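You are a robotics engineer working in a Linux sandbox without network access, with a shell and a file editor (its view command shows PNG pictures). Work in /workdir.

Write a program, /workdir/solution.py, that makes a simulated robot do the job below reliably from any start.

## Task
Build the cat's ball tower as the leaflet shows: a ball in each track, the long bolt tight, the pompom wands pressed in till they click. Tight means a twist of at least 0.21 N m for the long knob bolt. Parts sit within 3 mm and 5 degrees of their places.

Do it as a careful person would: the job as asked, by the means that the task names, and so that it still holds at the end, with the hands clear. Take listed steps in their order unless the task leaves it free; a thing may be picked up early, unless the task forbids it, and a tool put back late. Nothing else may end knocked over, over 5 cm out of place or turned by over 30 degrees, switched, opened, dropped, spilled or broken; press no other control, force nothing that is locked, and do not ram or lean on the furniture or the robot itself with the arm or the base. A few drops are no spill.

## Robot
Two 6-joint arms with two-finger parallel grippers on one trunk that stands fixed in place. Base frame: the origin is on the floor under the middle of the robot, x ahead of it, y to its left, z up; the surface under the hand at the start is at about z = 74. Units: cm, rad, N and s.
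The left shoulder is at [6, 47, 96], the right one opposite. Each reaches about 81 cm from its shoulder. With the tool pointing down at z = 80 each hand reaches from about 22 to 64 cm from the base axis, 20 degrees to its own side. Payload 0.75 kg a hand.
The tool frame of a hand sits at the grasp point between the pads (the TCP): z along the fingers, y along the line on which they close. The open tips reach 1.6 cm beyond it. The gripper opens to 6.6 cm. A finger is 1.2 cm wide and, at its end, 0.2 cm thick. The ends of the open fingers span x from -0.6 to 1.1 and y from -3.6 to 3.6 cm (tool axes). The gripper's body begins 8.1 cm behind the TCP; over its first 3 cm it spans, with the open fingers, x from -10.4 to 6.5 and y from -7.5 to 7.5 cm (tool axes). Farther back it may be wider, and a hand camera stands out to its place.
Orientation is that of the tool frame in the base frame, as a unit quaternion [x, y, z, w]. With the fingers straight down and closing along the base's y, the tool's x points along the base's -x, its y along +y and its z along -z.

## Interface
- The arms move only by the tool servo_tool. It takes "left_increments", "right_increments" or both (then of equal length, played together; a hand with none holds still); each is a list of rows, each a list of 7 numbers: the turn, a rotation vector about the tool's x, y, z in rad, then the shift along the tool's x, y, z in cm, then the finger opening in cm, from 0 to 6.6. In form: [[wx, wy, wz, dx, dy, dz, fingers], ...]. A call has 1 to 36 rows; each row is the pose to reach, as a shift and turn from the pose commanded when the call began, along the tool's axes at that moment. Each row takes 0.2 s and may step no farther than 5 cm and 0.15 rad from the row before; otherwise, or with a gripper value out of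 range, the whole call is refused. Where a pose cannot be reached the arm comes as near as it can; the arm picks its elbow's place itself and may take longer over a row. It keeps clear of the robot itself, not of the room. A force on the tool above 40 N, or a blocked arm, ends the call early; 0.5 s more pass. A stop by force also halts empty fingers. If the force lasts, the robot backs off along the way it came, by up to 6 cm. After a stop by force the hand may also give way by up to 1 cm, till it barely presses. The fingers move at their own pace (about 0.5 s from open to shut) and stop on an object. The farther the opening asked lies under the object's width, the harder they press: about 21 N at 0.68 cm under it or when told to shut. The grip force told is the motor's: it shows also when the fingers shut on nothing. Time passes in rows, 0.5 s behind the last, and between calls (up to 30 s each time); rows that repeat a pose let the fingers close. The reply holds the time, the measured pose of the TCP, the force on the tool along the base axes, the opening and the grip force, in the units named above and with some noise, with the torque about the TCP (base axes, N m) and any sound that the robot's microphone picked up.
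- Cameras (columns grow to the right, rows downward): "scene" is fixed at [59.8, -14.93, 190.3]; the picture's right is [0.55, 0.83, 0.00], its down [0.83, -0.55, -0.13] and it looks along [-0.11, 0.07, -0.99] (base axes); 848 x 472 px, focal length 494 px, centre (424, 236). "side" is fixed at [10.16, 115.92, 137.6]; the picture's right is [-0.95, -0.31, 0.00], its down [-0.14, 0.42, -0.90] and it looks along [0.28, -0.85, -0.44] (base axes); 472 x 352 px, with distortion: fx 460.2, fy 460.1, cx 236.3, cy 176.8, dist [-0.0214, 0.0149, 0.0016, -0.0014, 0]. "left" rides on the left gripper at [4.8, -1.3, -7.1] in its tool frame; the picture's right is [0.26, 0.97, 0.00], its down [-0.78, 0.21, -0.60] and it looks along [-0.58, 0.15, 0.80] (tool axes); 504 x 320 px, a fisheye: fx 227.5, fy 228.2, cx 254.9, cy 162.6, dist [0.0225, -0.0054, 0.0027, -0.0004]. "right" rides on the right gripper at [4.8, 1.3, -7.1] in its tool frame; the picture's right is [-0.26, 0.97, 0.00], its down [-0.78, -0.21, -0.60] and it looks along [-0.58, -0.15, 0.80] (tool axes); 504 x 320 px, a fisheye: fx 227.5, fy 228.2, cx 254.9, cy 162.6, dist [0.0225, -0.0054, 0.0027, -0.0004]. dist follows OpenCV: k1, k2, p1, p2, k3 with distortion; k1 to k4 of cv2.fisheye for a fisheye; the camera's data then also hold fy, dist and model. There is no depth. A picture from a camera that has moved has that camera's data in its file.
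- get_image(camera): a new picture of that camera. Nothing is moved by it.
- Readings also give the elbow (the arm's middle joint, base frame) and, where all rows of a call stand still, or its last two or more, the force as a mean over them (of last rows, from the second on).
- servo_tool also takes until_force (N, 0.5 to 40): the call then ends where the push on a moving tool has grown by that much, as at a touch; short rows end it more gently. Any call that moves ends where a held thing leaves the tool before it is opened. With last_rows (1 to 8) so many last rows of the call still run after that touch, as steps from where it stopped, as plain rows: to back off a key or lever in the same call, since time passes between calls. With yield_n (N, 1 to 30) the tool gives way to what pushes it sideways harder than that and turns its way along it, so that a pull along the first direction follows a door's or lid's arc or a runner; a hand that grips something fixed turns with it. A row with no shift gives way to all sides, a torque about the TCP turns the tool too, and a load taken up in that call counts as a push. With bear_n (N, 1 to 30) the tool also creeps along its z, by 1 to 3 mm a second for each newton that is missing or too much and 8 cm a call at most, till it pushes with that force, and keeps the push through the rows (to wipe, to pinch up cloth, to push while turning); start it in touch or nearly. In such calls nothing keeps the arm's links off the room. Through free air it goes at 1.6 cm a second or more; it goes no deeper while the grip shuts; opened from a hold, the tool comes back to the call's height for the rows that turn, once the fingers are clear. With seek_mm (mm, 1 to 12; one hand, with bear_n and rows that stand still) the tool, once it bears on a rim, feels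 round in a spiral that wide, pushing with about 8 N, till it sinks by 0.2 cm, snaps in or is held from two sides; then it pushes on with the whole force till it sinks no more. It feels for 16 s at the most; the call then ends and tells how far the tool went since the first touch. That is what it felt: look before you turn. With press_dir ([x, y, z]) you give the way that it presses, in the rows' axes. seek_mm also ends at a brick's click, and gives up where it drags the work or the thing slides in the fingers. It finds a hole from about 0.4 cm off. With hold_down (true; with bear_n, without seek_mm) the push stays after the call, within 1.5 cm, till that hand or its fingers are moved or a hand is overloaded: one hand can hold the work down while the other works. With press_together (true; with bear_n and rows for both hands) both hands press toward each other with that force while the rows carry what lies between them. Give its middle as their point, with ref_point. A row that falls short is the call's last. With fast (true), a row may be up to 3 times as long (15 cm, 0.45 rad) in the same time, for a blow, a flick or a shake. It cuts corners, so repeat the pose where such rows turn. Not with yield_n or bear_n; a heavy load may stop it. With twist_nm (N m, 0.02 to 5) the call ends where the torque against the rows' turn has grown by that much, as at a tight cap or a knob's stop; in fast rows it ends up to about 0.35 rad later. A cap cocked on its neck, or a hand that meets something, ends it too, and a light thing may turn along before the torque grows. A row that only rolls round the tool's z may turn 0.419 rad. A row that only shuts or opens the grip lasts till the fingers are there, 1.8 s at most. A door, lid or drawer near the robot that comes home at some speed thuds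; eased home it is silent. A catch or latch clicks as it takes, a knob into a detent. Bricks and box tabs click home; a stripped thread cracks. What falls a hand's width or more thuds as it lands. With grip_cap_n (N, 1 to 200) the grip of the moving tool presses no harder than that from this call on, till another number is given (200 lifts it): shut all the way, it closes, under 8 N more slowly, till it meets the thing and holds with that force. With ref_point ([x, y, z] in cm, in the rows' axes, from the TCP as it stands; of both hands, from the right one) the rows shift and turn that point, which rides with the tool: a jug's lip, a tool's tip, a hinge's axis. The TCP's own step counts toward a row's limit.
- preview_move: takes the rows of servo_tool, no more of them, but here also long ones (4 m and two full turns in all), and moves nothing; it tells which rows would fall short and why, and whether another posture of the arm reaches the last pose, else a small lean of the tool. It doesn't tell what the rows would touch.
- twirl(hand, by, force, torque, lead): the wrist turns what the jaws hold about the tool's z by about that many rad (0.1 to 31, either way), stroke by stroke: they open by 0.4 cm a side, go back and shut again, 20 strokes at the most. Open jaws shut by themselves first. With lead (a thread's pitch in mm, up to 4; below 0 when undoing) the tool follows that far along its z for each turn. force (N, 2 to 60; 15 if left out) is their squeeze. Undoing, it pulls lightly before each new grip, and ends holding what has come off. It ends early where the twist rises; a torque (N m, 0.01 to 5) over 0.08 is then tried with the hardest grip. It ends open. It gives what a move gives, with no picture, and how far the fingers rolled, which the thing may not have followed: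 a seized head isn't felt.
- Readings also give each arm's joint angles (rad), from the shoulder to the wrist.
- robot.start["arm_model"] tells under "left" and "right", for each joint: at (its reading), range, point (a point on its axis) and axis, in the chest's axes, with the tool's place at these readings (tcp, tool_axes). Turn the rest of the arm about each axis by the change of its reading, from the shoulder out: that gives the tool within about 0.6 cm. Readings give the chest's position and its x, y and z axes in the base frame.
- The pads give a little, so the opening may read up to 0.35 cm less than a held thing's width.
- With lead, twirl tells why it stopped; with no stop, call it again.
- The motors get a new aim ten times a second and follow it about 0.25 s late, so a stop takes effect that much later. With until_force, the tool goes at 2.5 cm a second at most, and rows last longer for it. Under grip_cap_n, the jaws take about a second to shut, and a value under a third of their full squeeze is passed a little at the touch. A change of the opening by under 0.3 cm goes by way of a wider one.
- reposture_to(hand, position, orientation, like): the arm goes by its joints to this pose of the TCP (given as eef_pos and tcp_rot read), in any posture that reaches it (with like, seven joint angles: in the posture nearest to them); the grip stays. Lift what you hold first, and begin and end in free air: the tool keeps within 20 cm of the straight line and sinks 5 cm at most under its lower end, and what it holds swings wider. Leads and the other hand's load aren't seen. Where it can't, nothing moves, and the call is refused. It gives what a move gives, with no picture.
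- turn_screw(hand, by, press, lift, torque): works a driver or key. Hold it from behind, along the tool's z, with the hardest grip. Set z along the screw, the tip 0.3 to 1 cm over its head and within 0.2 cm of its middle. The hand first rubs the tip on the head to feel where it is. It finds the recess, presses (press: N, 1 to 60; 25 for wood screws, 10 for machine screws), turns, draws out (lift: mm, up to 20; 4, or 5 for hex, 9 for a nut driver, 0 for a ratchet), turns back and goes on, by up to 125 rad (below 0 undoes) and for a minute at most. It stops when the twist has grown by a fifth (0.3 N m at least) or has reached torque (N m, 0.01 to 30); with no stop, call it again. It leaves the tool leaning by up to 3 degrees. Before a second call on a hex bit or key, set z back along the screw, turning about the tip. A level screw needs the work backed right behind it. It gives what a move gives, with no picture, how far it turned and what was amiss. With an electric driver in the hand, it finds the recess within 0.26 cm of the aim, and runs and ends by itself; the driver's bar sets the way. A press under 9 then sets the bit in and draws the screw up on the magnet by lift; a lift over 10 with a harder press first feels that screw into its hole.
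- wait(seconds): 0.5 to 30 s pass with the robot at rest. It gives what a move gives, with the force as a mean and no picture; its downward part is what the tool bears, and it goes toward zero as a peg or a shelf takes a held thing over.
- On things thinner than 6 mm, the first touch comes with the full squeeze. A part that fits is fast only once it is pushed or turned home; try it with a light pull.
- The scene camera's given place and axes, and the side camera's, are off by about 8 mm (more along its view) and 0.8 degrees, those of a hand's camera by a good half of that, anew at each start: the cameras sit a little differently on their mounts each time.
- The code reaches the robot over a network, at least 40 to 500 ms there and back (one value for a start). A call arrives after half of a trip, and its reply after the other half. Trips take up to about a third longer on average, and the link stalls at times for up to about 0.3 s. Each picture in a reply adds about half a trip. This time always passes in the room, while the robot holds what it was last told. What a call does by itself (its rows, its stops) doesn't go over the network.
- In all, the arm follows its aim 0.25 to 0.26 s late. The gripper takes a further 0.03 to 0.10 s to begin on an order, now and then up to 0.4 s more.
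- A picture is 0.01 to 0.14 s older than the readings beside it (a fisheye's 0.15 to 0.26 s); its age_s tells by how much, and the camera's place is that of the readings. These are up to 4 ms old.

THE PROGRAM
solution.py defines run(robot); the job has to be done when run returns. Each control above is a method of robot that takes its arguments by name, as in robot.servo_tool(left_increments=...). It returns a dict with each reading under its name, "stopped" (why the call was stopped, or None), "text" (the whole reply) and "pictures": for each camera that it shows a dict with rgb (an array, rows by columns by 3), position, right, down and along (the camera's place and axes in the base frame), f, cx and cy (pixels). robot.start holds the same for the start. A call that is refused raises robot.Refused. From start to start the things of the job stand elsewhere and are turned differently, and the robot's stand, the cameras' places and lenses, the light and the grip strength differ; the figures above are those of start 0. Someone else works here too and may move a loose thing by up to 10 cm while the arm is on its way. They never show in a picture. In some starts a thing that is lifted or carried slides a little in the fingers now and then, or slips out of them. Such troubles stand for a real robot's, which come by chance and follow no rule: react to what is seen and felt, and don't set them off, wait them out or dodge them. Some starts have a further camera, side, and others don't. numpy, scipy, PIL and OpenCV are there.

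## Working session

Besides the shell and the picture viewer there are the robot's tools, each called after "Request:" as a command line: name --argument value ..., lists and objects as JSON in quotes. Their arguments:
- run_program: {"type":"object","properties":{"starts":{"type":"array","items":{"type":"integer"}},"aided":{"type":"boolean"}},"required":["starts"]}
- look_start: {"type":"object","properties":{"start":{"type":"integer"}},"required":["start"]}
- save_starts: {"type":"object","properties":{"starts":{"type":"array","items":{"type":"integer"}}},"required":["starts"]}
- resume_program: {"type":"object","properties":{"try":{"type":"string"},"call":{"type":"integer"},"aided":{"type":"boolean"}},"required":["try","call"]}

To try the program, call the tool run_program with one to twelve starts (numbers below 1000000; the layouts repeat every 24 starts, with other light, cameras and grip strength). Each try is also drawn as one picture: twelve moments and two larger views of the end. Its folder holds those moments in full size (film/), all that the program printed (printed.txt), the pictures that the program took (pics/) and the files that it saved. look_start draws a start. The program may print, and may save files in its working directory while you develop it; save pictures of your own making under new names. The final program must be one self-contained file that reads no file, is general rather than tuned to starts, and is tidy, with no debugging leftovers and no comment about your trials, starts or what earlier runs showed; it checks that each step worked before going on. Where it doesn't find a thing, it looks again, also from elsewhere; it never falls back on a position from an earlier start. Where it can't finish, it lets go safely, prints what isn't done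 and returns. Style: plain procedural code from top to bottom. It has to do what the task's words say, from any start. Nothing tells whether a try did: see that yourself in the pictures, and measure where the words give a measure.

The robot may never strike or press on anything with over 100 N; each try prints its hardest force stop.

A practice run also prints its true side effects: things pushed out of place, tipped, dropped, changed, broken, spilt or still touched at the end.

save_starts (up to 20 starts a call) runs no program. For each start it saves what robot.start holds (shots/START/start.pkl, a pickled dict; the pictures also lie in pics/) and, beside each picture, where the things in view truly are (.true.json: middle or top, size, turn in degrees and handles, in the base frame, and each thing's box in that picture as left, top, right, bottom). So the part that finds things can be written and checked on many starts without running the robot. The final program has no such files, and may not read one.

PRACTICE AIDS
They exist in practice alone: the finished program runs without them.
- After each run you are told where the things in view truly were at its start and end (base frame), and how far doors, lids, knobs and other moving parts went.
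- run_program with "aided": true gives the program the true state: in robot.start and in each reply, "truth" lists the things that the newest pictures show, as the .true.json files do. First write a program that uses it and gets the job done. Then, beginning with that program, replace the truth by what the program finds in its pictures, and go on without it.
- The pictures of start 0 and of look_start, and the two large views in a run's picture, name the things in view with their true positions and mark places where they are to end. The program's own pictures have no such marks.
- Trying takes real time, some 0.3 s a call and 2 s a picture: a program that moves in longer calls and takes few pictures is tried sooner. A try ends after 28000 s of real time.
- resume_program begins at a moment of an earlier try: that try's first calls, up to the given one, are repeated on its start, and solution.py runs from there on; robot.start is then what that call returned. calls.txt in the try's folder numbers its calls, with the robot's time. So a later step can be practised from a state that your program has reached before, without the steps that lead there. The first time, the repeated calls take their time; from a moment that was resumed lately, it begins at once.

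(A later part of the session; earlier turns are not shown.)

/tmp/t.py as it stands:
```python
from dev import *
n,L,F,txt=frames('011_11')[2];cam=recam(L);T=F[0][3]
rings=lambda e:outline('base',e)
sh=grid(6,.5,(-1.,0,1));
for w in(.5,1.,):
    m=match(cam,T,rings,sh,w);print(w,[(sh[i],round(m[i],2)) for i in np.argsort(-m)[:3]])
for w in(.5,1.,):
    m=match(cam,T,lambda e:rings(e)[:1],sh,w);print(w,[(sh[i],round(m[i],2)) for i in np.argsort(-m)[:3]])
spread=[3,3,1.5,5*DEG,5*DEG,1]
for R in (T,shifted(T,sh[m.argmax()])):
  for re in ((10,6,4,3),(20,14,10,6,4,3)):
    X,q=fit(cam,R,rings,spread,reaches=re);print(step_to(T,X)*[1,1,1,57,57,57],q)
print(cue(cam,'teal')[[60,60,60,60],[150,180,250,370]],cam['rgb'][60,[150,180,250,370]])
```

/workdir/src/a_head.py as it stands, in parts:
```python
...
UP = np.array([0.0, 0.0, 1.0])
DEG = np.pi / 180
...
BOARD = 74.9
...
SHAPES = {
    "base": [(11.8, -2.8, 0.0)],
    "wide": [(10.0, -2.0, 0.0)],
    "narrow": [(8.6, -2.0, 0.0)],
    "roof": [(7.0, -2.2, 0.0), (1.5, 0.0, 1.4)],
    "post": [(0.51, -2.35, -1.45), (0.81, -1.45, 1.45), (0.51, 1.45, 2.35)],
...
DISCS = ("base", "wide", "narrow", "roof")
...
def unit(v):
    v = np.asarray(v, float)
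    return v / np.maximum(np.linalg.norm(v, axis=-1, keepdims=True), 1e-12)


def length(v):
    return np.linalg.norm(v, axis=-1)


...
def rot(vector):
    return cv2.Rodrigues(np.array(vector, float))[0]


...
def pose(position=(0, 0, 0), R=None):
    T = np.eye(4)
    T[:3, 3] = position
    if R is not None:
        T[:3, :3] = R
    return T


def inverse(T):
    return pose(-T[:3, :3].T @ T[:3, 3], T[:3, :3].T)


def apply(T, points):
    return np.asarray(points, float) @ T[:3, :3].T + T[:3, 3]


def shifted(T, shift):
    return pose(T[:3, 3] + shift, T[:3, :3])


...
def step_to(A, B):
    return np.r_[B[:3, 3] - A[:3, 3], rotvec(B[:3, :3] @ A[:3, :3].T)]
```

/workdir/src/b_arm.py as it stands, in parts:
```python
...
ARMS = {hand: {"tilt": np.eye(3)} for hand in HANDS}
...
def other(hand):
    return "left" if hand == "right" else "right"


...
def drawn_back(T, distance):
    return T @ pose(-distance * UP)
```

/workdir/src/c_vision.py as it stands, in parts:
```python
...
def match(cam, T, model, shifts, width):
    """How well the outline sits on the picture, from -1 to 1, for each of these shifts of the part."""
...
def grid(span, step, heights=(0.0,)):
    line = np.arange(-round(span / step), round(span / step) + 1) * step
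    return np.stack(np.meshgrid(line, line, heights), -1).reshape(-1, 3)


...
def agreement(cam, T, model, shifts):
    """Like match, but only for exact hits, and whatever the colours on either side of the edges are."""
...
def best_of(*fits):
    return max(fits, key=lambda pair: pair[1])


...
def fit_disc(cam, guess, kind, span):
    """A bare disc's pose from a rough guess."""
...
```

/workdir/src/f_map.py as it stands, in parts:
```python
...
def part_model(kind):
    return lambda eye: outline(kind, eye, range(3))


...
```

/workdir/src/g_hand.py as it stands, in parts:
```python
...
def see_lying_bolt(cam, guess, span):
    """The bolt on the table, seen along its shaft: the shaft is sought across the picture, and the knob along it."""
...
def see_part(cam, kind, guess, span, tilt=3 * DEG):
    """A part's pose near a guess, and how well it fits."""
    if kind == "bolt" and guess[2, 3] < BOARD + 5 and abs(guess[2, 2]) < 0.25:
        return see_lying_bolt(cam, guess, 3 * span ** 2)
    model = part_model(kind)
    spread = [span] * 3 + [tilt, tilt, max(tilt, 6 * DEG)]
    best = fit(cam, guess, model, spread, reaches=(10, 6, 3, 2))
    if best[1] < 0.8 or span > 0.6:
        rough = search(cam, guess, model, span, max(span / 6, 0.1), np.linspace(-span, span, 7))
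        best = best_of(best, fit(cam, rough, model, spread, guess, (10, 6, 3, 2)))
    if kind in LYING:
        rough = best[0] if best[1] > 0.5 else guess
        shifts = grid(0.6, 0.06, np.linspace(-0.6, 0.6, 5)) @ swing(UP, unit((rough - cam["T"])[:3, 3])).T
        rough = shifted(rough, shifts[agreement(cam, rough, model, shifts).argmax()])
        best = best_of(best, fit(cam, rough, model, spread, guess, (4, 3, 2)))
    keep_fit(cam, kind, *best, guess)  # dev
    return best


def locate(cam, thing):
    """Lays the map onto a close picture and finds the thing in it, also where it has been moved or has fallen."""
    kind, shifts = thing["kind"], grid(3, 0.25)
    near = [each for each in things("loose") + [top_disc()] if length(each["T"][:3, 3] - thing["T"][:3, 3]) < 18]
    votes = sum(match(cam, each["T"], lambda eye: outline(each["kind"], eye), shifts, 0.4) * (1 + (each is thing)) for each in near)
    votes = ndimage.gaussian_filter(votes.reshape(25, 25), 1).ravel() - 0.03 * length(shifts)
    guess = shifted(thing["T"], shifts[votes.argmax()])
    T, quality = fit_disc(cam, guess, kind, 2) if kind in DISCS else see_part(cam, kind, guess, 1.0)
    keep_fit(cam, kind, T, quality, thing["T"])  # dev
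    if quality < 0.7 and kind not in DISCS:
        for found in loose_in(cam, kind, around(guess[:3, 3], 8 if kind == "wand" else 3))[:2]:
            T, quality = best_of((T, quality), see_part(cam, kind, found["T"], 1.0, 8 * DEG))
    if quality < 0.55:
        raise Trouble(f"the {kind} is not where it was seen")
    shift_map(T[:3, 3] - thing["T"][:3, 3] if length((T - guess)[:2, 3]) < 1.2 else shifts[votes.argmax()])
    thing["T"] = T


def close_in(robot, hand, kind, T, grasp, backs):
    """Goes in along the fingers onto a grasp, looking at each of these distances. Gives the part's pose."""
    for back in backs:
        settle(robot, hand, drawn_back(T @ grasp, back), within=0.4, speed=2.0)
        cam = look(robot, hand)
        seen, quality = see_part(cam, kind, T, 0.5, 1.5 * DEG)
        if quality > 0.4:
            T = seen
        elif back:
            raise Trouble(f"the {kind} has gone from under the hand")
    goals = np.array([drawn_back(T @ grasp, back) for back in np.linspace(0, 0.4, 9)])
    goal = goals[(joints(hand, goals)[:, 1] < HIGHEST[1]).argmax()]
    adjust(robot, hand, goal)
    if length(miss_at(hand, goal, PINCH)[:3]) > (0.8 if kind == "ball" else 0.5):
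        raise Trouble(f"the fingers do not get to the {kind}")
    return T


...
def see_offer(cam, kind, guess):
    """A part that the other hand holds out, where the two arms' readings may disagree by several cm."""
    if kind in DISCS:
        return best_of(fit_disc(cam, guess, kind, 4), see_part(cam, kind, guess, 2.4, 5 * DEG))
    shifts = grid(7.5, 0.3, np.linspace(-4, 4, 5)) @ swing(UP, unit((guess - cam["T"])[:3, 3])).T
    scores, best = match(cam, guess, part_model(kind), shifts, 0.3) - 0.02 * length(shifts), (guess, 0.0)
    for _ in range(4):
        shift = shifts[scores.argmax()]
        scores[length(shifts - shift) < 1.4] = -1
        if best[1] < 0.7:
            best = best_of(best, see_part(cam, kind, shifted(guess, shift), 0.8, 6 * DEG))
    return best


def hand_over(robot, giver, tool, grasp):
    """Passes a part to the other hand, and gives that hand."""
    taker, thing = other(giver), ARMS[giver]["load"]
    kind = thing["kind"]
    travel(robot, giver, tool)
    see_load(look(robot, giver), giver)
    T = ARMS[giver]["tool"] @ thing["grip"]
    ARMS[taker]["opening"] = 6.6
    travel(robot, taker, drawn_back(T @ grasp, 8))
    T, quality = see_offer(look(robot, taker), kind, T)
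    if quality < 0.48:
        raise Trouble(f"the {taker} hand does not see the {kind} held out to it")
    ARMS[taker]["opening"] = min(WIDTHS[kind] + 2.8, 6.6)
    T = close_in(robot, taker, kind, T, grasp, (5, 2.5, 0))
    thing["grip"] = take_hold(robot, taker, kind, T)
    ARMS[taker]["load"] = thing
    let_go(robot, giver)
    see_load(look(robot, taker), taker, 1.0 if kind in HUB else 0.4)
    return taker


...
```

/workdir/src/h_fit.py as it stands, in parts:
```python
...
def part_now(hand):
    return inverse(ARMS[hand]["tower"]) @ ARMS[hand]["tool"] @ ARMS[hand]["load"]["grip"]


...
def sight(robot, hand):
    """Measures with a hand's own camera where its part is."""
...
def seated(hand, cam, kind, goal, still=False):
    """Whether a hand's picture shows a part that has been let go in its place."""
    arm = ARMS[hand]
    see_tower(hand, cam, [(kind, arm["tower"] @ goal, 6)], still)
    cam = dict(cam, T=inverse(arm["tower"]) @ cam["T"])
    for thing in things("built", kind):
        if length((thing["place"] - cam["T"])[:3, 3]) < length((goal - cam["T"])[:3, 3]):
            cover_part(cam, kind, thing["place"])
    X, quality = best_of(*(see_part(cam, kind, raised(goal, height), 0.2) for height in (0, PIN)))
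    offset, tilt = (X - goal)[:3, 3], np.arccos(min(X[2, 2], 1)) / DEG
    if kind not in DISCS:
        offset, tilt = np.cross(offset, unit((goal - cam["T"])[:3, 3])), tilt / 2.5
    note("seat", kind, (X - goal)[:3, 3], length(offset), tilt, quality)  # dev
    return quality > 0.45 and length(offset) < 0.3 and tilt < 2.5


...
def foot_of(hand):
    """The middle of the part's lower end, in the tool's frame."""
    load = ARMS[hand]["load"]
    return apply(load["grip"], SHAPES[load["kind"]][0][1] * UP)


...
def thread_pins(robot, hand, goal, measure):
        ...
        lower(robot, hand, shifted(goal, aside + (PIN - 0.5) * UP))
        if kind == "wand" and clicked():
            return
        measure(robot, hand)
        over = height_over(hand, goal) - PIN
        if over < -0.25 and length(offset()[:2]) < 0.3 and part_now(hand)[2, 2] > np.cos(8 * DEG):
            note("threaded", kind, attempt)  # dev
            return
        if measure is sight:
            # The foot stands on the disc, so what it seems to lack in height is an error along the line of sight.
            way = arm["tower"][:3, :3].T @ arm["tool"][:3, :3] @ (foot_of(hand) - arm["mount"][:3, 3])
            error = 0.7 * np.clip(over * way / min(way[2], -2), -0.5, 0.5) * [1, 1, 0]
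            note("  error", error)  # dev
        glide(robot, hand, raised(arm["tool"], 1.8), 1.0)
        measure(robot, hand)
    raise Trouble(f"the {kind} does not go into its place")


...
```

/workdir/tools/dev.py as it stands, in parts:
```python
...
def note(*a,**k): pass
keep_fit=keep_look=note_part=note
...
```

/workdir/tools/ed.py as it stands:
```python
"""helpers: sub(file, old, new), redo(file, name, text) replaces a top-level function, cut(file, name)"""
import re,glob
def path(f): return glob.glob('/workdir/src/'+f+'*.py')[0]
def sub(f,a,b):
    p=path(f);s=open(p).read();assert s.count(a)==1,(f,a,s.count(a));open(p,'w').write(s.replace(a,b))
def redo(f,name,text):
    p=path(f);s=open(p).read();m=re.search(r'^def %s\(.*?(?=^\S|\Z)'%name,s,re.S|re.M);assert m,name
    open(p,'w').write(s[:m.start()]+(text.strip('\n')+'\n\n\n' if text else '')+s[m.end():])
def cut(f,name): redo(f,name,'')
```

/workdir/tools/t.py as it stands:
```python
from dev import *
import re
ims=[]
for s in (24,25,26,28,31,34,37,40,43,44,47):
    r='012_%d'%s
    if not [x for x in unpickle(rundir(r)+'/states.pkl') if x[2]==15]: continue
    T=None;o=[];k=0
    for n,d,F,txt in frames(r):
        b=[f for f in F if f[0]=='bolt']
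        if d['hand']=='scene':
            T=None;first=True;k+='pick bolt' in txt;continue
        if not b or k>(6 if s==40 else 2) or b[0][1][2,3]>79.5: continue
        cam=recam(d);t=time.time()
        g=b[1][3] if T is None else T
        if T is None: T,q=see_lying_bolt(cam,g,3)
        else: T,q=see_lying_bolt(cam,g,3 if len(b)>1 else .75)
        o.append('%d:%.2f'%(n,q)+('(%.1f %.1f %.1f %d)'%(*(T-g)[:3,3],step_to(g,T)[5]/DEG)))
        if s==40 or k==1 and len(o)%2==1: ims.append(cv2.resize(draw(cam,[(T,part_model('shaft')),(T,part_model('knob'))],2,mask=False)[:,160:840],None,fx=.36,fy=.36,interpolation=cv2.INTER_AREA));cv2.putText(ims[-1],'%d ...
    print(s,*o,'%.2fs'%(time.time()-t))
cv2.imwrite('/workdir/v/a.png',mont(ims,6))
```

View /workdir/v/a.png

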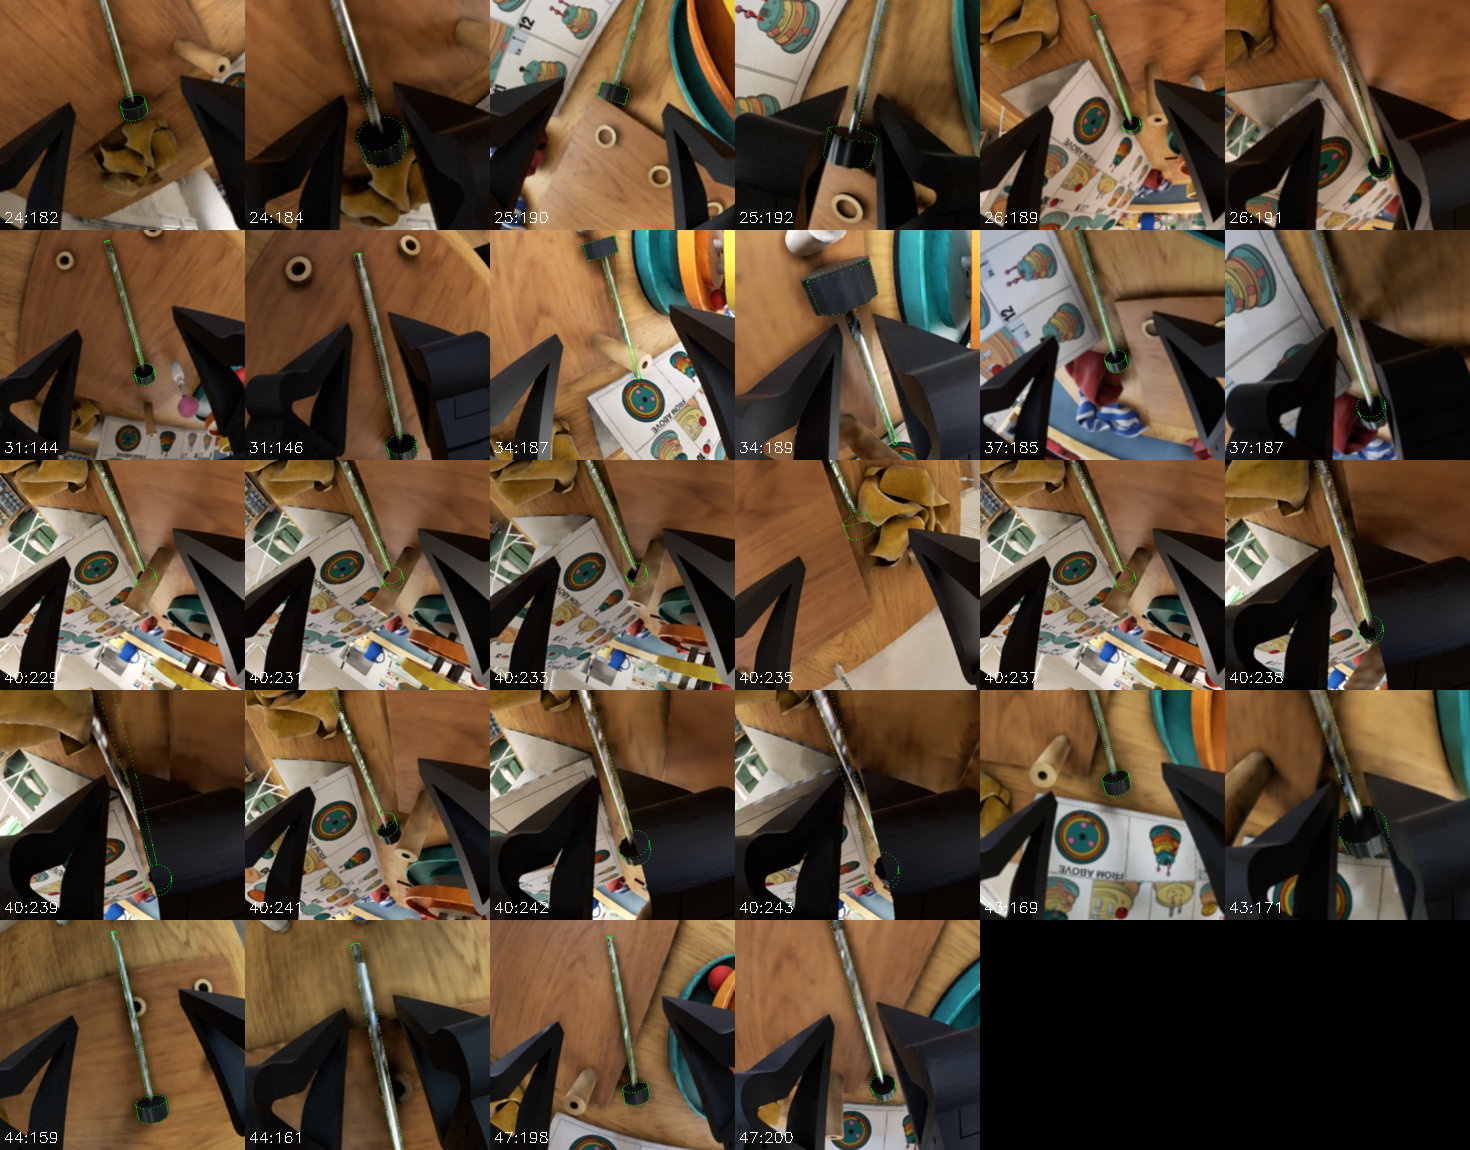

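```bash
cd /workdir && cat > /tmp/e.py <<'E'
import sys;sys.path.insert(0,'tools')
from ed import *
sub('g','''    if kind == "bolt" and guess[2, 3] < BOARD + 5 and abs(guess[2, 2]) < 0.25:
        return see_lying_bolt(cam, guess, 3 * span ** 2)
''','')
redo('g','see_lying_bolt','''def see_shaft(cam, guess, span):
    """The bolt from close by: its shaft is sought across the picture, and then its knob along the shaft."""
    def scores(T, kind, shifts):
        return agreement(cam, T, part_model(kind), shifts) + match(cam, T, part_model(kind), shifts, 0.2)

    def best_shift(T, shifts, with_knob):
        shaft = scores(T, "shaft", shifts)
        total = shaft + 0.6 * np.maximum(scores(T, "knob", shifts), 0.5) if with_knob else shaft
        total = total - 0.1 * length((apply(T, nearest) + shifts - pivot) / [span, span, min(span, 1.0)]) ** 2
        best = total.argmax()
        return shifted(T, shifts[best]), total[best] - 8 * length(step_to(guess, T)[3:]) ** 2, shaft[best] / 1.4

    nearest = np.clip(apply(inverse(guess), cam["T"][:3, 3])[2], -15, -4) * UP
    T, pivot = guess, apply(guess, nearest)
    across = unit(np.cross(guess[:3, 2], pivot - cam["T"][:3, 3]))
    axes = np.array([guess[:3, 2], np.cross(across, guess[:3, 2]), across])
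    for reach, turns in ((span, np.linspace(-2, 2, 9) * (0.5 + span)), (0.2, np.linspace(-1, 1, 5))):
        sizes = np.array([[reach], [min(reach, 1)], [reach]]) * axes
        shifts = np.stack(np.meshgrid(0, np.linspace(-1, 1, 5), np.linspace(-1, 1, 61)), -1).reshape(-1, 3) @ sizes
        swung = [pose(apply(T, nearest), rot(turn * DEG * axes[1])) @ pose(-apply(T, nearest)) @ T for turn in turns]
        T = best_of(*(best_shift(each, shifts, False) for each in swung))[0]
        T, _, quality = best_shift(T, grid(1, 0.1) @ sizes, True)
    keep_fit(cam, "bolt", T, quality, guess)  # dev
    return T, quality
''')
sub('g','''    T, quality = fit_disc(cam, guess, kind, 2) if kind in DISCS else see_part(cam, kind, guess, 1.0)
''','''    if kind in DISCS:
        T, quality = fit_disc(cam, guess, kind, 2)
    else:
        T, quality = see_shaft(cam, thing["T"], 3.0) if kind == "bolt" else see_part(cam, kind, guess, 1.0)
''')
sub('g','''        seen, quality = see_part(cam, kind, T, 0.5, 1.5 * DEG)
''','''        seen, quality = see_shaft(cam, T, 0.75) if kind == "bolt" else see_part(cam, kind, T, 0.5, 1.5 * DEG)
''')
sub('g','''    T = close_in(robot, taker, kind, T, grasp, (5, 2.5, 0))''','''    T = close_in(robot, taker, kind, T, drawn_back(grasp, -1.0 if kind == "bolt" else 0), (5, 2.5, 0))''')
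E
python3 /tmp/e.py; sed -i 's/see_lying_bolt/see_shaft/g' tools/t.py; cd tools; python3 t.py | sed 's/([^)]*)//g'; cd ..; grep -h -B12 "does not sit in its place" runs/012_start{24,28,40}/log.txt | grep -v -E "trim|tilt" | cut -c1-170
```

```text
24 182:1.07 183:1.01 184:0.94 187:1.10 188:1.11 189:1.04 0.27s
25 190:1.02 191:0.97 192:0.99 195:1.12 196:1.10 197:1.07 0.26s
26 189:1.12 190:1.01 191:0.96 193:1.09 194:1.10 195:0.98 196:0.93 0.24s
31 144:1.06 145:1.07 146:1.06 147:1.03 149:1.08 150:1.01 151:0.97 0.27s
34 187:0.68 188:0.80 189:0.84 192:1.15 193:1.15 194:1.10 0.27s
37 185:1.06 186:1.05 187:0.96 190:1.08 191:1.10 192:1.10 0.28s
40 229:1.12 231:1.10 233:1.12 235:0.85 237:1.10 238:0.96 239:0.06 241:1.00 242:1.00 243:0.74 0.34s
43 169:1.01 170:0.91 171:0.84 173:1.00 174:0.93 175:0.81 0.29s
44 159:1.09 160:1.12 161:1.03 0.28s
47 198:1.11 199:1.14 200:1.15 201:1.12 203:1.10 204:1.13 205:0.90 0.31s
[734 976s]   fit roof q 0.93 [ 0.05 -0.17 15.46] axis [0.01 0.03 1.  ] [ 0.03 -0.01  0.04 -0.18 -0.22  0.15]
[734 976s] threaded roof 2
[737 979s] look 177 left
[737 979s]   fit tower q 0.83 [51.92 -6.69 75.87] axis [0. 0. 1.] [-0.01 -0.01 -0.   -0.    0.    0.  ]
[737 979s]   fit roof q 0.92 [-0.08 -0.32 15.  ] axis [-0.01  0.    1.  ] [ 0.01  0.   -0.05  1.55 -1.48  0.45]
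[740 983s] look 178 left
[740 983s]   fit tower q 0.83 [51.92 -6.69 75.87] axis [0. 0. 1.] [-0.   -0.01 -0.   -0.    0.    0.  ]
[740 983s]   fit roof q 0.88 [-0.07 -0.25 15.05] axis [-0.01 -0.    1.  ] [-0.07 -0.25 -0.15  0.1  -0.5   0.23]
[740 983s]   fit roof q 0.88 [-0.06 -0.13 15.15] axis [-0.01 -0.01  1.  ] [-0.06 -0.13 -0.95  0.45 -0.59  0.21]
[740 983s] seat roof [-0.07 -0.25 -0.15] 0.3 0.52 0.88
[740 983s] TROUBLE the roof does not sit in its place
--
[246 339s]   fit wide q 0.92 [-0.04  0.11  5.39] axis [0.   0.01 1.  ] [-0.02  0.01 -0.03 -0.11 -0.08 -0.62]
[246 339s] threaded wide 3
[249 342s] look 64 left
[249 342s]   fit tower q 0.88 [ 46.99 -26.16  76.15] axis [-0.  0.  1.] [-0.03 -0.05  0.   -0.   -0.    0.  ]
[249 342s]   fit wide q 0.93 [-0.02  0.07  5.17] axis [ 0.01 -0.01  1.  ] [-0.04 -0.04  0.2   1.11  0.63  0.37]
[252 346s] look 65 left
[252 346s]   fit tower q 0.85 [ 46.99 -26.15  76.15] axis [-0.  0.  1.] [-0.02 -0.04  0.   -0.   -0.    0.  ]
[252 346s]   fit wide q 0.93 [-0.18  0.17  5.09] axis [ 0. -0.  1.] [-0.18  0.17  0.09  0.19  0.12 -0.25]
[252 346s]   fit wide q 0.94 [-0.21  0.2   5.13] axis [ 0.   -0.01  1.  ] [-0.21  0.2  -0.77  0.31  0.18 -0.25]
[252 346s] seat wide [-0.21  0.2   0.13] 0.32 0.36 0.94
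[252 346s] TROUBLE the wide does not sit in its place
--
[293 362s]   fit wide q 0.92 [-0.06  0.15  5.42] axis [-0.   -0.01  1.  ] [ 0.03 -0.06  0.01  0.27 -0.23  0.11]
[293 362s] threaded wide 6
[296 365s] look 73 left
[296 365s]   fit tower q 0.81 [ 57.44 -16.86  75.94] axis [-0.  0.  1.] [-0.05 -0.05  0.   -0.   -0.   -0.  ]
[296 365s]   fit wide q 0.91 [-0.03  0.07  5.37] axis [-0.03 -0.05  1.01] [ 0.05 -0.12  0.06  2.06 -1.02  0.61]
[299 368s] look 74 left
[299 368s]   fit tower q 0.78 [ 57.46 -16.83  75.94] axis [-0.  0.  1.] [-0.02 -0.02  0.   -0.   -0.    0.  ]
[299 368s]   fit wide q 0.93 [-0.17  0.19  5.35] axis [-0. -0.  1.] [-0.17  0.19  0.35  0.12 -0.03 -0.14]
[299 368s]   fit wide q 0.92 [-0.22  0.23  5.41] axis [ 0. -0.  1.] [-0.22  0.23 -0.49  0.21  0.08 -0.28]
[299 368s] seat wide [-0.17  0.19  0.35] 0.44 0.12 0.93
[299 368s] TROUBLE the wide does not sit in its place
--
[420 488s]   fit wide q 0.94 [-0.14  0.11  5.5 ] axis [-0.    0.01  1.  ] [-0.04  0.06  0.09  0.3  -0.3   0.44]
[420 488s] threaded wide 4
[423 491s] look 98 left
[423 491s]   fit tower q 0.85 [ 57.59 -16.57  75.89] axis [ 0. -0.  1.] [ 0.01 -0.    0.    0.    0.   -0.  ]
[423 491s]   fit wide q 0.92 [-0.11  0.22  5.43] axis [-0.03 -0.01  1.  ] [-0.03 -0.    0.14  0.53 -0.73  0.01]
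[426 494s] look 99 left
[426 494s]   fit tower q 0.86 [ 57.6  -16.56  75.89] axis [ 0. -0.  1.] [0.02 0.   0.   0.   0.   0.  ]
[426 494s]   fit wide q 0.93 [-0.03  0.21  5.34] axis [-0.   -0.01  1.  ] [-0.03  0.21  0.34  0.69 -0.1   0.7 ]
[426 494s]   fit wide q 0.93 [-0.05  0.27  5.4 ] axis [-0.   -0.01  1.  ] [-0.05  0.27 -0.5   0.84 -0.12  0.79]
[426 494s] seat wide [-0.03  0.21  0.34] 0.4 0.7 0.93
[426 494s] TROUBLE the wide does not sit in its place
```

```bash
cd /workdir && grep -h "threaded" runs/012_start*/log.txt | awk '{c[$4" "$5]++} END{for(k in c) print k, c[k]}' | sort | tr '\n' ';'; echo; for s in 40 28; do grep -E "part wide|threaded wide|view" runs/012_start$s/log.txt | head -$((s==40?24:13)) | sed 's/F \[[^]]*\]//; s/base.*//' | cut -c1-150; done
```

```text
narrow 0 11;post 0 91;post 1 9;post 3 1;post 4 1;post 5 2;roof 0 9;roof 2 1;wide 0 11;wide 3 1;wide 4 1;wide 6 1;
[159 257s] view [-18.83  16.15  23.23]
[162 259s]    part wide foot [-0.5  -0.36  7.34] axis [ 0.23 -0.62] yaw -3.69  TRUE [-0.2 -0.6  9.3] yaw -4.0 tilt 0 
[165 262s]    part wide foot [0.09 0.03 4.29] axis [ 0.05 -0.24] yaw -0.24  TRUE [ 0.4 -0.2  6.3] yaw -1.0 tilt 0 
[179 273s]    part wide foot [0.05 0.1  4.39] axis [ 0.25 -3.32] yaw -0.3  TRUE [ 0.3 -0.2  6.4] yaw 0.0 tilt 3 
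[181 275s]    part wide foot [0.09 0.1  5.7 ] axis [ 0.83 -0.51] yaw -0.21  TRUE [ 0.4 -0.1  7.7] yaw 0.0 tilt 1 
[183 276s]    part wide foot [0.02 0.08 4.34] axis [-0.06  0.17] yaw 0.08  TRUE [ 0.3 -0.1  6.3] yaw 0.0 tilt 1 
[197 287s]    part wide foot [0.01 0.07 4.38] axis [-0.31 -2.82] yaw -0.13  TRUE [ 0.3 -0.2  6.4] yaw 0.0 tilt 3 
[199 289s]    part wide foot [0.05 0.04 5.59] axis [0.44 0.48] yaw -0.21  TRUE [ 0.3 -0.1  7.6] yaw 0.0 tilt 1 
[201 290s]    part wide foot [0.13 0.17 4.5 ] axis [-0.26 -0.05] yaw -0.39  TRUE [0.4 0.  6.5] yaw 0.0 tilt 1 
[219 304s]    part wide foot [-0.07 -0.06  4.45] axis [-0.41 -5.56] yaw -0.5  TRUE [ 0.2 -0.4  6.5] yaw 0.0 tilt 6 
[221 306s]    part wide foot [-0.26 -0.16  5.25] axis [0.76 0.11] yaw 0.59  TRUE [ 0.  -0.4  7.3] yaw 1.0 tilt 1 
[223 308s]    part wide foot [ 0.   -0.08  4.44] axis [0.04 0.05] yaw -0.1  TRUE [ 0.3 -0.3  6.4] yaw 0.0 tilt 1 
[239 320s]    part wide foot [0.06 0.08 4.37] axis [-0.28 -2.75] yaw 0.05  TRUE [ 0.3 -0.2  6.4] yaw 0.0 tilt 3 
[241 322s]    part wide foot [-0.01  0.01  5.67] axis [-0.    0.46] yaw -0.01  TRUE [ 0.3 -0.2  7.7] yaw 0.0 tilt 1 
[243 324s]    part wide foot [-0.02  0.02  4.52] axis [-0.07 -0.04] yaw 0.25  TRUE [ 0.3 -0.2  6.5] yaw 0.0 tilt 0 
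[258 335s]    part wide foot [-0.09 -0.04  4.45] axis [-0.06 -5.69] yaw -0.46  TRUE [ 0.2 -0.3  6.5] yaw 0.0 tilt 6 
[260 337s]    part wide foot [-0.13 -0.07  5.09] axis [ 0.85 -0.52] yaw 0.47  TRUE [ 0.2 -0.3  7.1] yaw 0.0 tilt 1 
[262 338s]    part wide foot [0.11 0.13 4.41] axis [-0.25 -0.23] yaw 0.09  TRUE [ 0.4 -0.1  6.4] yaw -1.0 tilt 0 
[277 349s]    part wide foot [ 0.01 -0.06  4.49] axis [-0.89 -5.38] yaw -1.1  TRUE [ 0.3 -0.3  6.5] yaw -1.0 tilt 5 
[279 351s]    part wide foot [ 0.01 -0.13  5.32] axis [0.41 0.42] yaw -1.26  TRUE [ 0.3 -0.3  7.3] yaw -1.0 tilt 1 
[281 353s]    part wide foot [ 0.06 -0.05  4.42] axis [-0.46 -0.16] yaw 0.84  TRUE [ 0.3 -0.2  6.4] yaw 0.0 tilt 1 
[293 362s]    part wide foot [-0.08  0.16  3.47] axis [-0.47 -0.54] yaw 0.29  TRUE [0.2 0.  5.4] yaw 0.0 tilt 0 
[293 362s] threaded wide 6
[296 365s]    part wide foot [-0.1   0.15  3.56] axis [-2.71 -3.52] yaw 1.1  TRUE [0.2 0.1 5.5] yaw 0.0 tilt 2 
[179 282s] view [-17.89  19.17  20.59]
[182 284s]    part wide foot [0.87 0.5  6.99] axis [-1.44 -1.24] yaw -7.36  TRUE [0.92 0.46 9.3 ] yaw -7.0 tilt 2 
[185 288s]    part wide foot [-0.15  0.17  4.38] axis [ 0.52 -0.03] yaw -0.36  TRUE [0.  0.  6.6] yaw 0.0 tilt 1 
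[200 300s]    part wide foot [-0.02  0.01  4.06] axis [ 2.21 -3.88] yaw -0.93  TRUE [ 0.19 -0.21  6.3 ] yaw 0.0 tilt 4 
[202 302s]    part wide foot [-0.17  0.05  5.18] axis [ 0.56 -0.75] yaw -1.8  TRUE [-0.  -0.1  7.5] yaw 0.0 tilt 1 
[204 304s]    part wide foot [ 0.04 -0.08  4.35] axis [-0.35  0.48] yaw 1.36  TRUE [ 0.19 -0.21  6.6 ] yaw 2.0 tilt 1 
[217 314s]    part wide foot [-0.1   0.04  3.99] axis [ 2.34 -1.7 ] yaw -0.44  TRUE [ 0.1 -0.1  6.3] yaw 1.0 tilt 3 
[219 317s]    part wide foot [-0.18  0.08  5.4 ] axis [1.12 0.47] yaw 0.43  TRUE [-0.  -0.1  7.7] yaw 1.0 tilt 1 
[221 318s]    part wide foot [ 0.06 -0.15  4.43] axis [0.01 0.39] yaw -0.75  TRUE [ 0.29 -0.31  6.7 ] yaw 0.0 tilt 1 
[231 326s]    part wide foot [ 0.28 -0.05  4.14] axis [ 1.13 -3.62] yaw 0.39  TRUE [ 0.49 -0.32  6.4 ] yaw 2.0 tilt 4 
[233 328s]    part wide foot [ 0.24 -0.11  5.18] axis [-0.64 -0.17] yaw 1.34  TRUE [ 0.39 -0.32  7.5 ] yaw 1.0 tilt 1 
[235 330s]    part wide foot [0.09 0.21 4.44] axis [-0.09  0.1 ] yaw -0.4  TRUE [0.3  0.09 6.7 ] yaw 0.0 tilt 0 
[246 339s]    part wide foot [-0.04  0.1   3.39] axis [0.1  0.52] yaw -0.99  TRUE [ 0.2  -0.01  5.7 ] yaw 0.0 tilt 1 
```

```bash
cd /workdir && cat > /tmp/e.py <<'E'
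import sys;sys.path.insert(0,'tools')
from ed import *
sub('h','''        if measure is sight:
            # The foot stands on the disc, so what it seems to lack in height is an error along the line of sight.
            way = arm["tower"][:3, :3].T @ arm["tool"][:3, :3] @ (foot_of(hand) - arm["mount"][:3, 3])
            error = 0.7 * np.clip(over * way / min(way[2], -2), -0.5, 0.5) * [1, 1, 0]
            note("  error", error)  # dev
''','''        # The part stands on top of its place, so what it seems to be off in height is an error along the line of sight.
        seer = arm if measure is sight else ARMS[other(hand)]
        way = apply(goal, SHAPES[kind][0][1] * UP) - (inverse(seer["tower"]) @ seer["tool"] @ seer["mount"])[:3, 3]
        over -= 2 * length(part_now(hand)[:2, 2]) * (kind in DISCS)
        error = 0.75 * np.clip(over * way / min(way[2], -2), -0.5, 0.5) * [1, 1, 0]
        note("  error", error)  # dev
''')
sub('h','''    offset, tilt = (X - goal)[:3, 3], np.arccos(min(X[2, 2], 1)) / DEG
    if kind not in DISCS:
        offset, tilt = np.cross(offset, unit((goal - cam["T"])[:3, 3])), tilt / 2.5
    note("seat", kind, (X - goal)[:3, 3], length(offset), tilt, quality)  # dev
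    return quality > 0.45 and length(offset) < 0.3 and tilt < 2.5
''','''    offset, tilt, way = (X - goal)[:3, 3], np.arccos(min(X[2, 2], 1)) / DEG, unit((goal - cam["T"])[:3, 3])
    offset -= (0.65 if kind in DISCS else 1) * (offset @ way) * way
    note("seat", kind, (X - goal)[:3, 3], length(offset), tilt, quality)  # dev
    return quality > 0.45 and length(offset) < 0.3 and tilt < (2.5 if kind in DISCS else 6)
''')
E
python3 /tmp/e.py; for s in 24 25 26 27 28 31 34 37 40 43 44 47; do n=$(grep -n -E "threaded post [345]" runs/012_start$s/log.txt | cut -d: -f1); for k in $n; do echo == $s; head -$k runs/012_start$s/log.txt | tac | awk '{print} /placing/{exit}' | tac | grep -E "part post|error|fit post" | sed -E 's/F \[[^]]*\]//; s/(fit post q [0-9.]+).*/\1/; s/^\[[0-9]+ [0-9]+s\] +//' | tr '\n' ' ' | sed 's/error \[[^]]*\]/&\n/g; s/fit post//g; s/part post foot//g; s/  */ /g'; echo; done; done
```

```text
== 24
 q 0.77 [ 0.15 -2.43 8.99] axis [-0.92 1.64] yaw -9.06 q 0.79 [-1.32 -1.97 5.94] axis [ 0.22 -0.2 ] yaw -9.43 q 0.86 [-1.21 -2.18 5.47] axis [-1.03 -0.04] yaw -10.03 error [-0.23 0.3 0. ]
 q 0.82 [-1.12 -2.19 7.21] axis [-2.04 0.64] yaw -10.45 q 0.82 [-1.5 -1.68 5.32] axis [ 0.28 -0.51] yaw -9.5 q 0.67 [-1.26 -1.98 4.46] axis [ 0.88 -2.45] yaw -5.73 error [ 0.33 -0.35 -0. ]
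 q 0.85 [-1.15 -1.67 6.79] axis [0.49 0.31] yaw -10.29 q 0.87 [-0.77 -2.4 5.54] axis [ 0.29 -0.23] yaw -9.77 q 0.84 [-0.84 -2.54 5.1 ] axis [-0.1 -0.49] yaw -9.93 error [-0.02 0.03 0. ]
 q 0.82 [-0.59 -2.67 7.62] axis [-1.09 -0.06] yaw -10.25 q 0.85 [-1.14 -1.83 5.55] axis [ 0.4 -0.19] yaw -9.3 q 0.82 [-1.08 -2.1 5. ] axis [0.1 0.86] yaw -10.1 error [ 0.03 -0.03 -0. ]
 q 0.77 [-1.2 -2.13 6.69] axis [-0.88 2.51] yaw -10.01 q 0.83 [-1.16 -2.03 5.39] axis [ 0.38 -1.62] yaw -9.8 q 0.65 [-1.29 -1.96 4.48] axis [ 2.32 -4.27] yaw -8.95 
== 24
 q 0.58 [-1.3 4.21 13.85] axis [-2.12 1.53] yaw -49.83 q 0.72 [-1.37 2.14 10.89] axis [ 1.65 -1.63] yaw -50.06 q 0.82 [-1.29 2.14 9.94] axis [ 3.26 -3.43] yaw -49.26 error [ 0.05 -0.05 -0. ]
 q 0.78 [-1.46 2.32 11.57] axis [ 1.67 -2. ] yaw -50.39 q 0.69 [-1.06 2.2 10.61] axis [-0.15 -0.49] yaw -48.86 q 0.78 [-1.22 2.06 9.85] axis [-0.2 -0.27] yaw -49.18 error [ 0.11 -0.09 -0. ]
 q 0.73 [-1.14 2.07 10.9 ] axis [-0.04 -0.51] yaw -50.11 q 0.72 [-1.15 2.08 10.9 ] axis [-0.07 -0.45] yaw -50.09 q 0.77 [-1.11 1.95 10. ] axis [-0.19 0.77] yaw -50.46 error [ 0.02 -0.02 -0. ]
 q 0.74 [-1.02 1.85 11.82] axis [-0.26 0.51] yaw -52.04 q 0.68 [-1.23 2.17 11.04] axis [ 0.41 -0.29] yaw -50.03 q 0.71 [-0.99 1.93 10.56] axis [-0.68 -1.05] yaw -49.14 error [-0.26 0.22 0. ]
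 q 0.6 [-0.81 1.95 12.7 ] axis [-0.64 -0.92] yaw -49.02 q 0.7 [-1.48 2.57 10.91] axis [-0.28 0.43] yaw -49.5 q 0.79 [-1.62 2.3 10.14] axis [-0.78 1.72] yaw -49.98 error [-0.04 0.04 0. ]
 q 0.74 [-1.55 2.32 12.22] axis [-2.18 2.41] yaw -50.68 q 0.68 [-1.41 1.94 10.49] axis [-0.2 0.67] yaw -50.37 q 0.69 [-1.23 2.11 9.2 ] axis [ 2.66 -2.91] yaw -49.06 
== 34
 q 0.78 [2.63 0.06 5.34] axis [-1.55 -2.45] yaw 8.72 q 0.84 [2.46 0.12 0.51] axis [1.4 2.76] yaw 9.64 q 0.8 [2.44 0.07 0.58] axis [0.15 0.3 ] yaw 9.92 q 0.83 [ 2.35 0. -0.02] axis [-4.04 -3.76] yaw 9.65 error [ 0.03 0.05 -0. ]
 q 0.83 [2.39 0.03 1.61] axis [-2.79 -0.74] yaw 10.03 q 0.8 [ 2.44 -0.08 0.76] axis [0.14 0.6 ] yaw 10.12 q 0.73 [ 2.43 0.09 -0.17] axis [-3.53 -6.97] yaw 9.7 error [ 0.08 0.13 -0. ]
 q 0.77 [2.35 0.09 1.34] axis [-0.05 0.4 ] yaw 10.19 q 0.83 [2.7 0.15 0.76] axis [-0.36 0.18] yaw 9.98 q 0.76 [ 2.51 0.14 -0.25] axis [-3.1 -7.82] yaw 9.54 error [ 0.11 0.18 -0. ]
 q 0.76 [2.37 0.07 1.21] axis [-0.18 -2.47] yaw 10.34 q 0.76 [2.47 0.21 0.65] axis [-0.21 -0.92] yaw 10.37 q 0.82 [2.62 0.31 0.02] axis [0.93 2.36] yaw 9.96 error [ 0.01 0.02 -0. ]
 q 0.79 [2.48 0.34 1.68] axis [0.91 2.73] yaw 10.04 q 0.78 [ 2.53 -0.04 0.71] axis [0.16 0.42] yaw 9.55 q 0.73 [ 2.43 0.11 -0.17] axis [-3.7 -7.46] yaw 9.95 error [ 0.08 0.14 -0. ]
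 q 0.86 [2.36 0.06 1.44] axis [-0.4 -0.66] yaw 10.69 q 0.83 [2.52 0.29 0.57] axis [0.04 0.29] yaw 9.94 q 0.68 [ 2.52 0.18 -0.35] axis [-0.51 -3.51] yaw 10.03 
== 37
 q 0.77 [-1.68 4.25 13.77] axis [ 3.11 -0.32] yaw 8.63 q 0.8 [-1.1 1.89 10.42] axis [ 0.27 -0.23] yaw 10.33 q 0.6 [-1.18 2.09 9.87] axis [-6.06 -0.93] yaw 10.3 error [ 0.16 0. -0. ]
 q 0.83 [-1.37 2.13 11.04] axis [ 1.93 -0.56] yaw 10.22 q 0.77 [-1.06 2.14 10.52] axis [ 0.26 -0.23] yaw 10.13 q 0.58 [-1.39 2.09 9.57] axis [-1.1 0.48] yaw 10.63 error [ 0.35 -0. -0. ]
 q 0.89 [-1.18 2.02 11.1 ] axis [-0.42 1.23] yaw 9.17 q 0.83 [-0.94 2.16 10.61] axis [ 1.03 -0.12] yaw 9.74 q 0.84 [-0.73 1.92 10.13] axis [ 0.41 -0.19] yaw 10.02 error [-0.06 0. 0. ]
 q 0.78 [-0.76 1.96 11.75] axis [0.8 0.83] yaw 9.99 q 0.77 [-1.32 2.2 10.65] axis [ 0.65 -0.21] yaw 10.06 q 0.63 [-1.37 2.09 9.6 ] axis [0.8 0.15] yaw 10.93 
```

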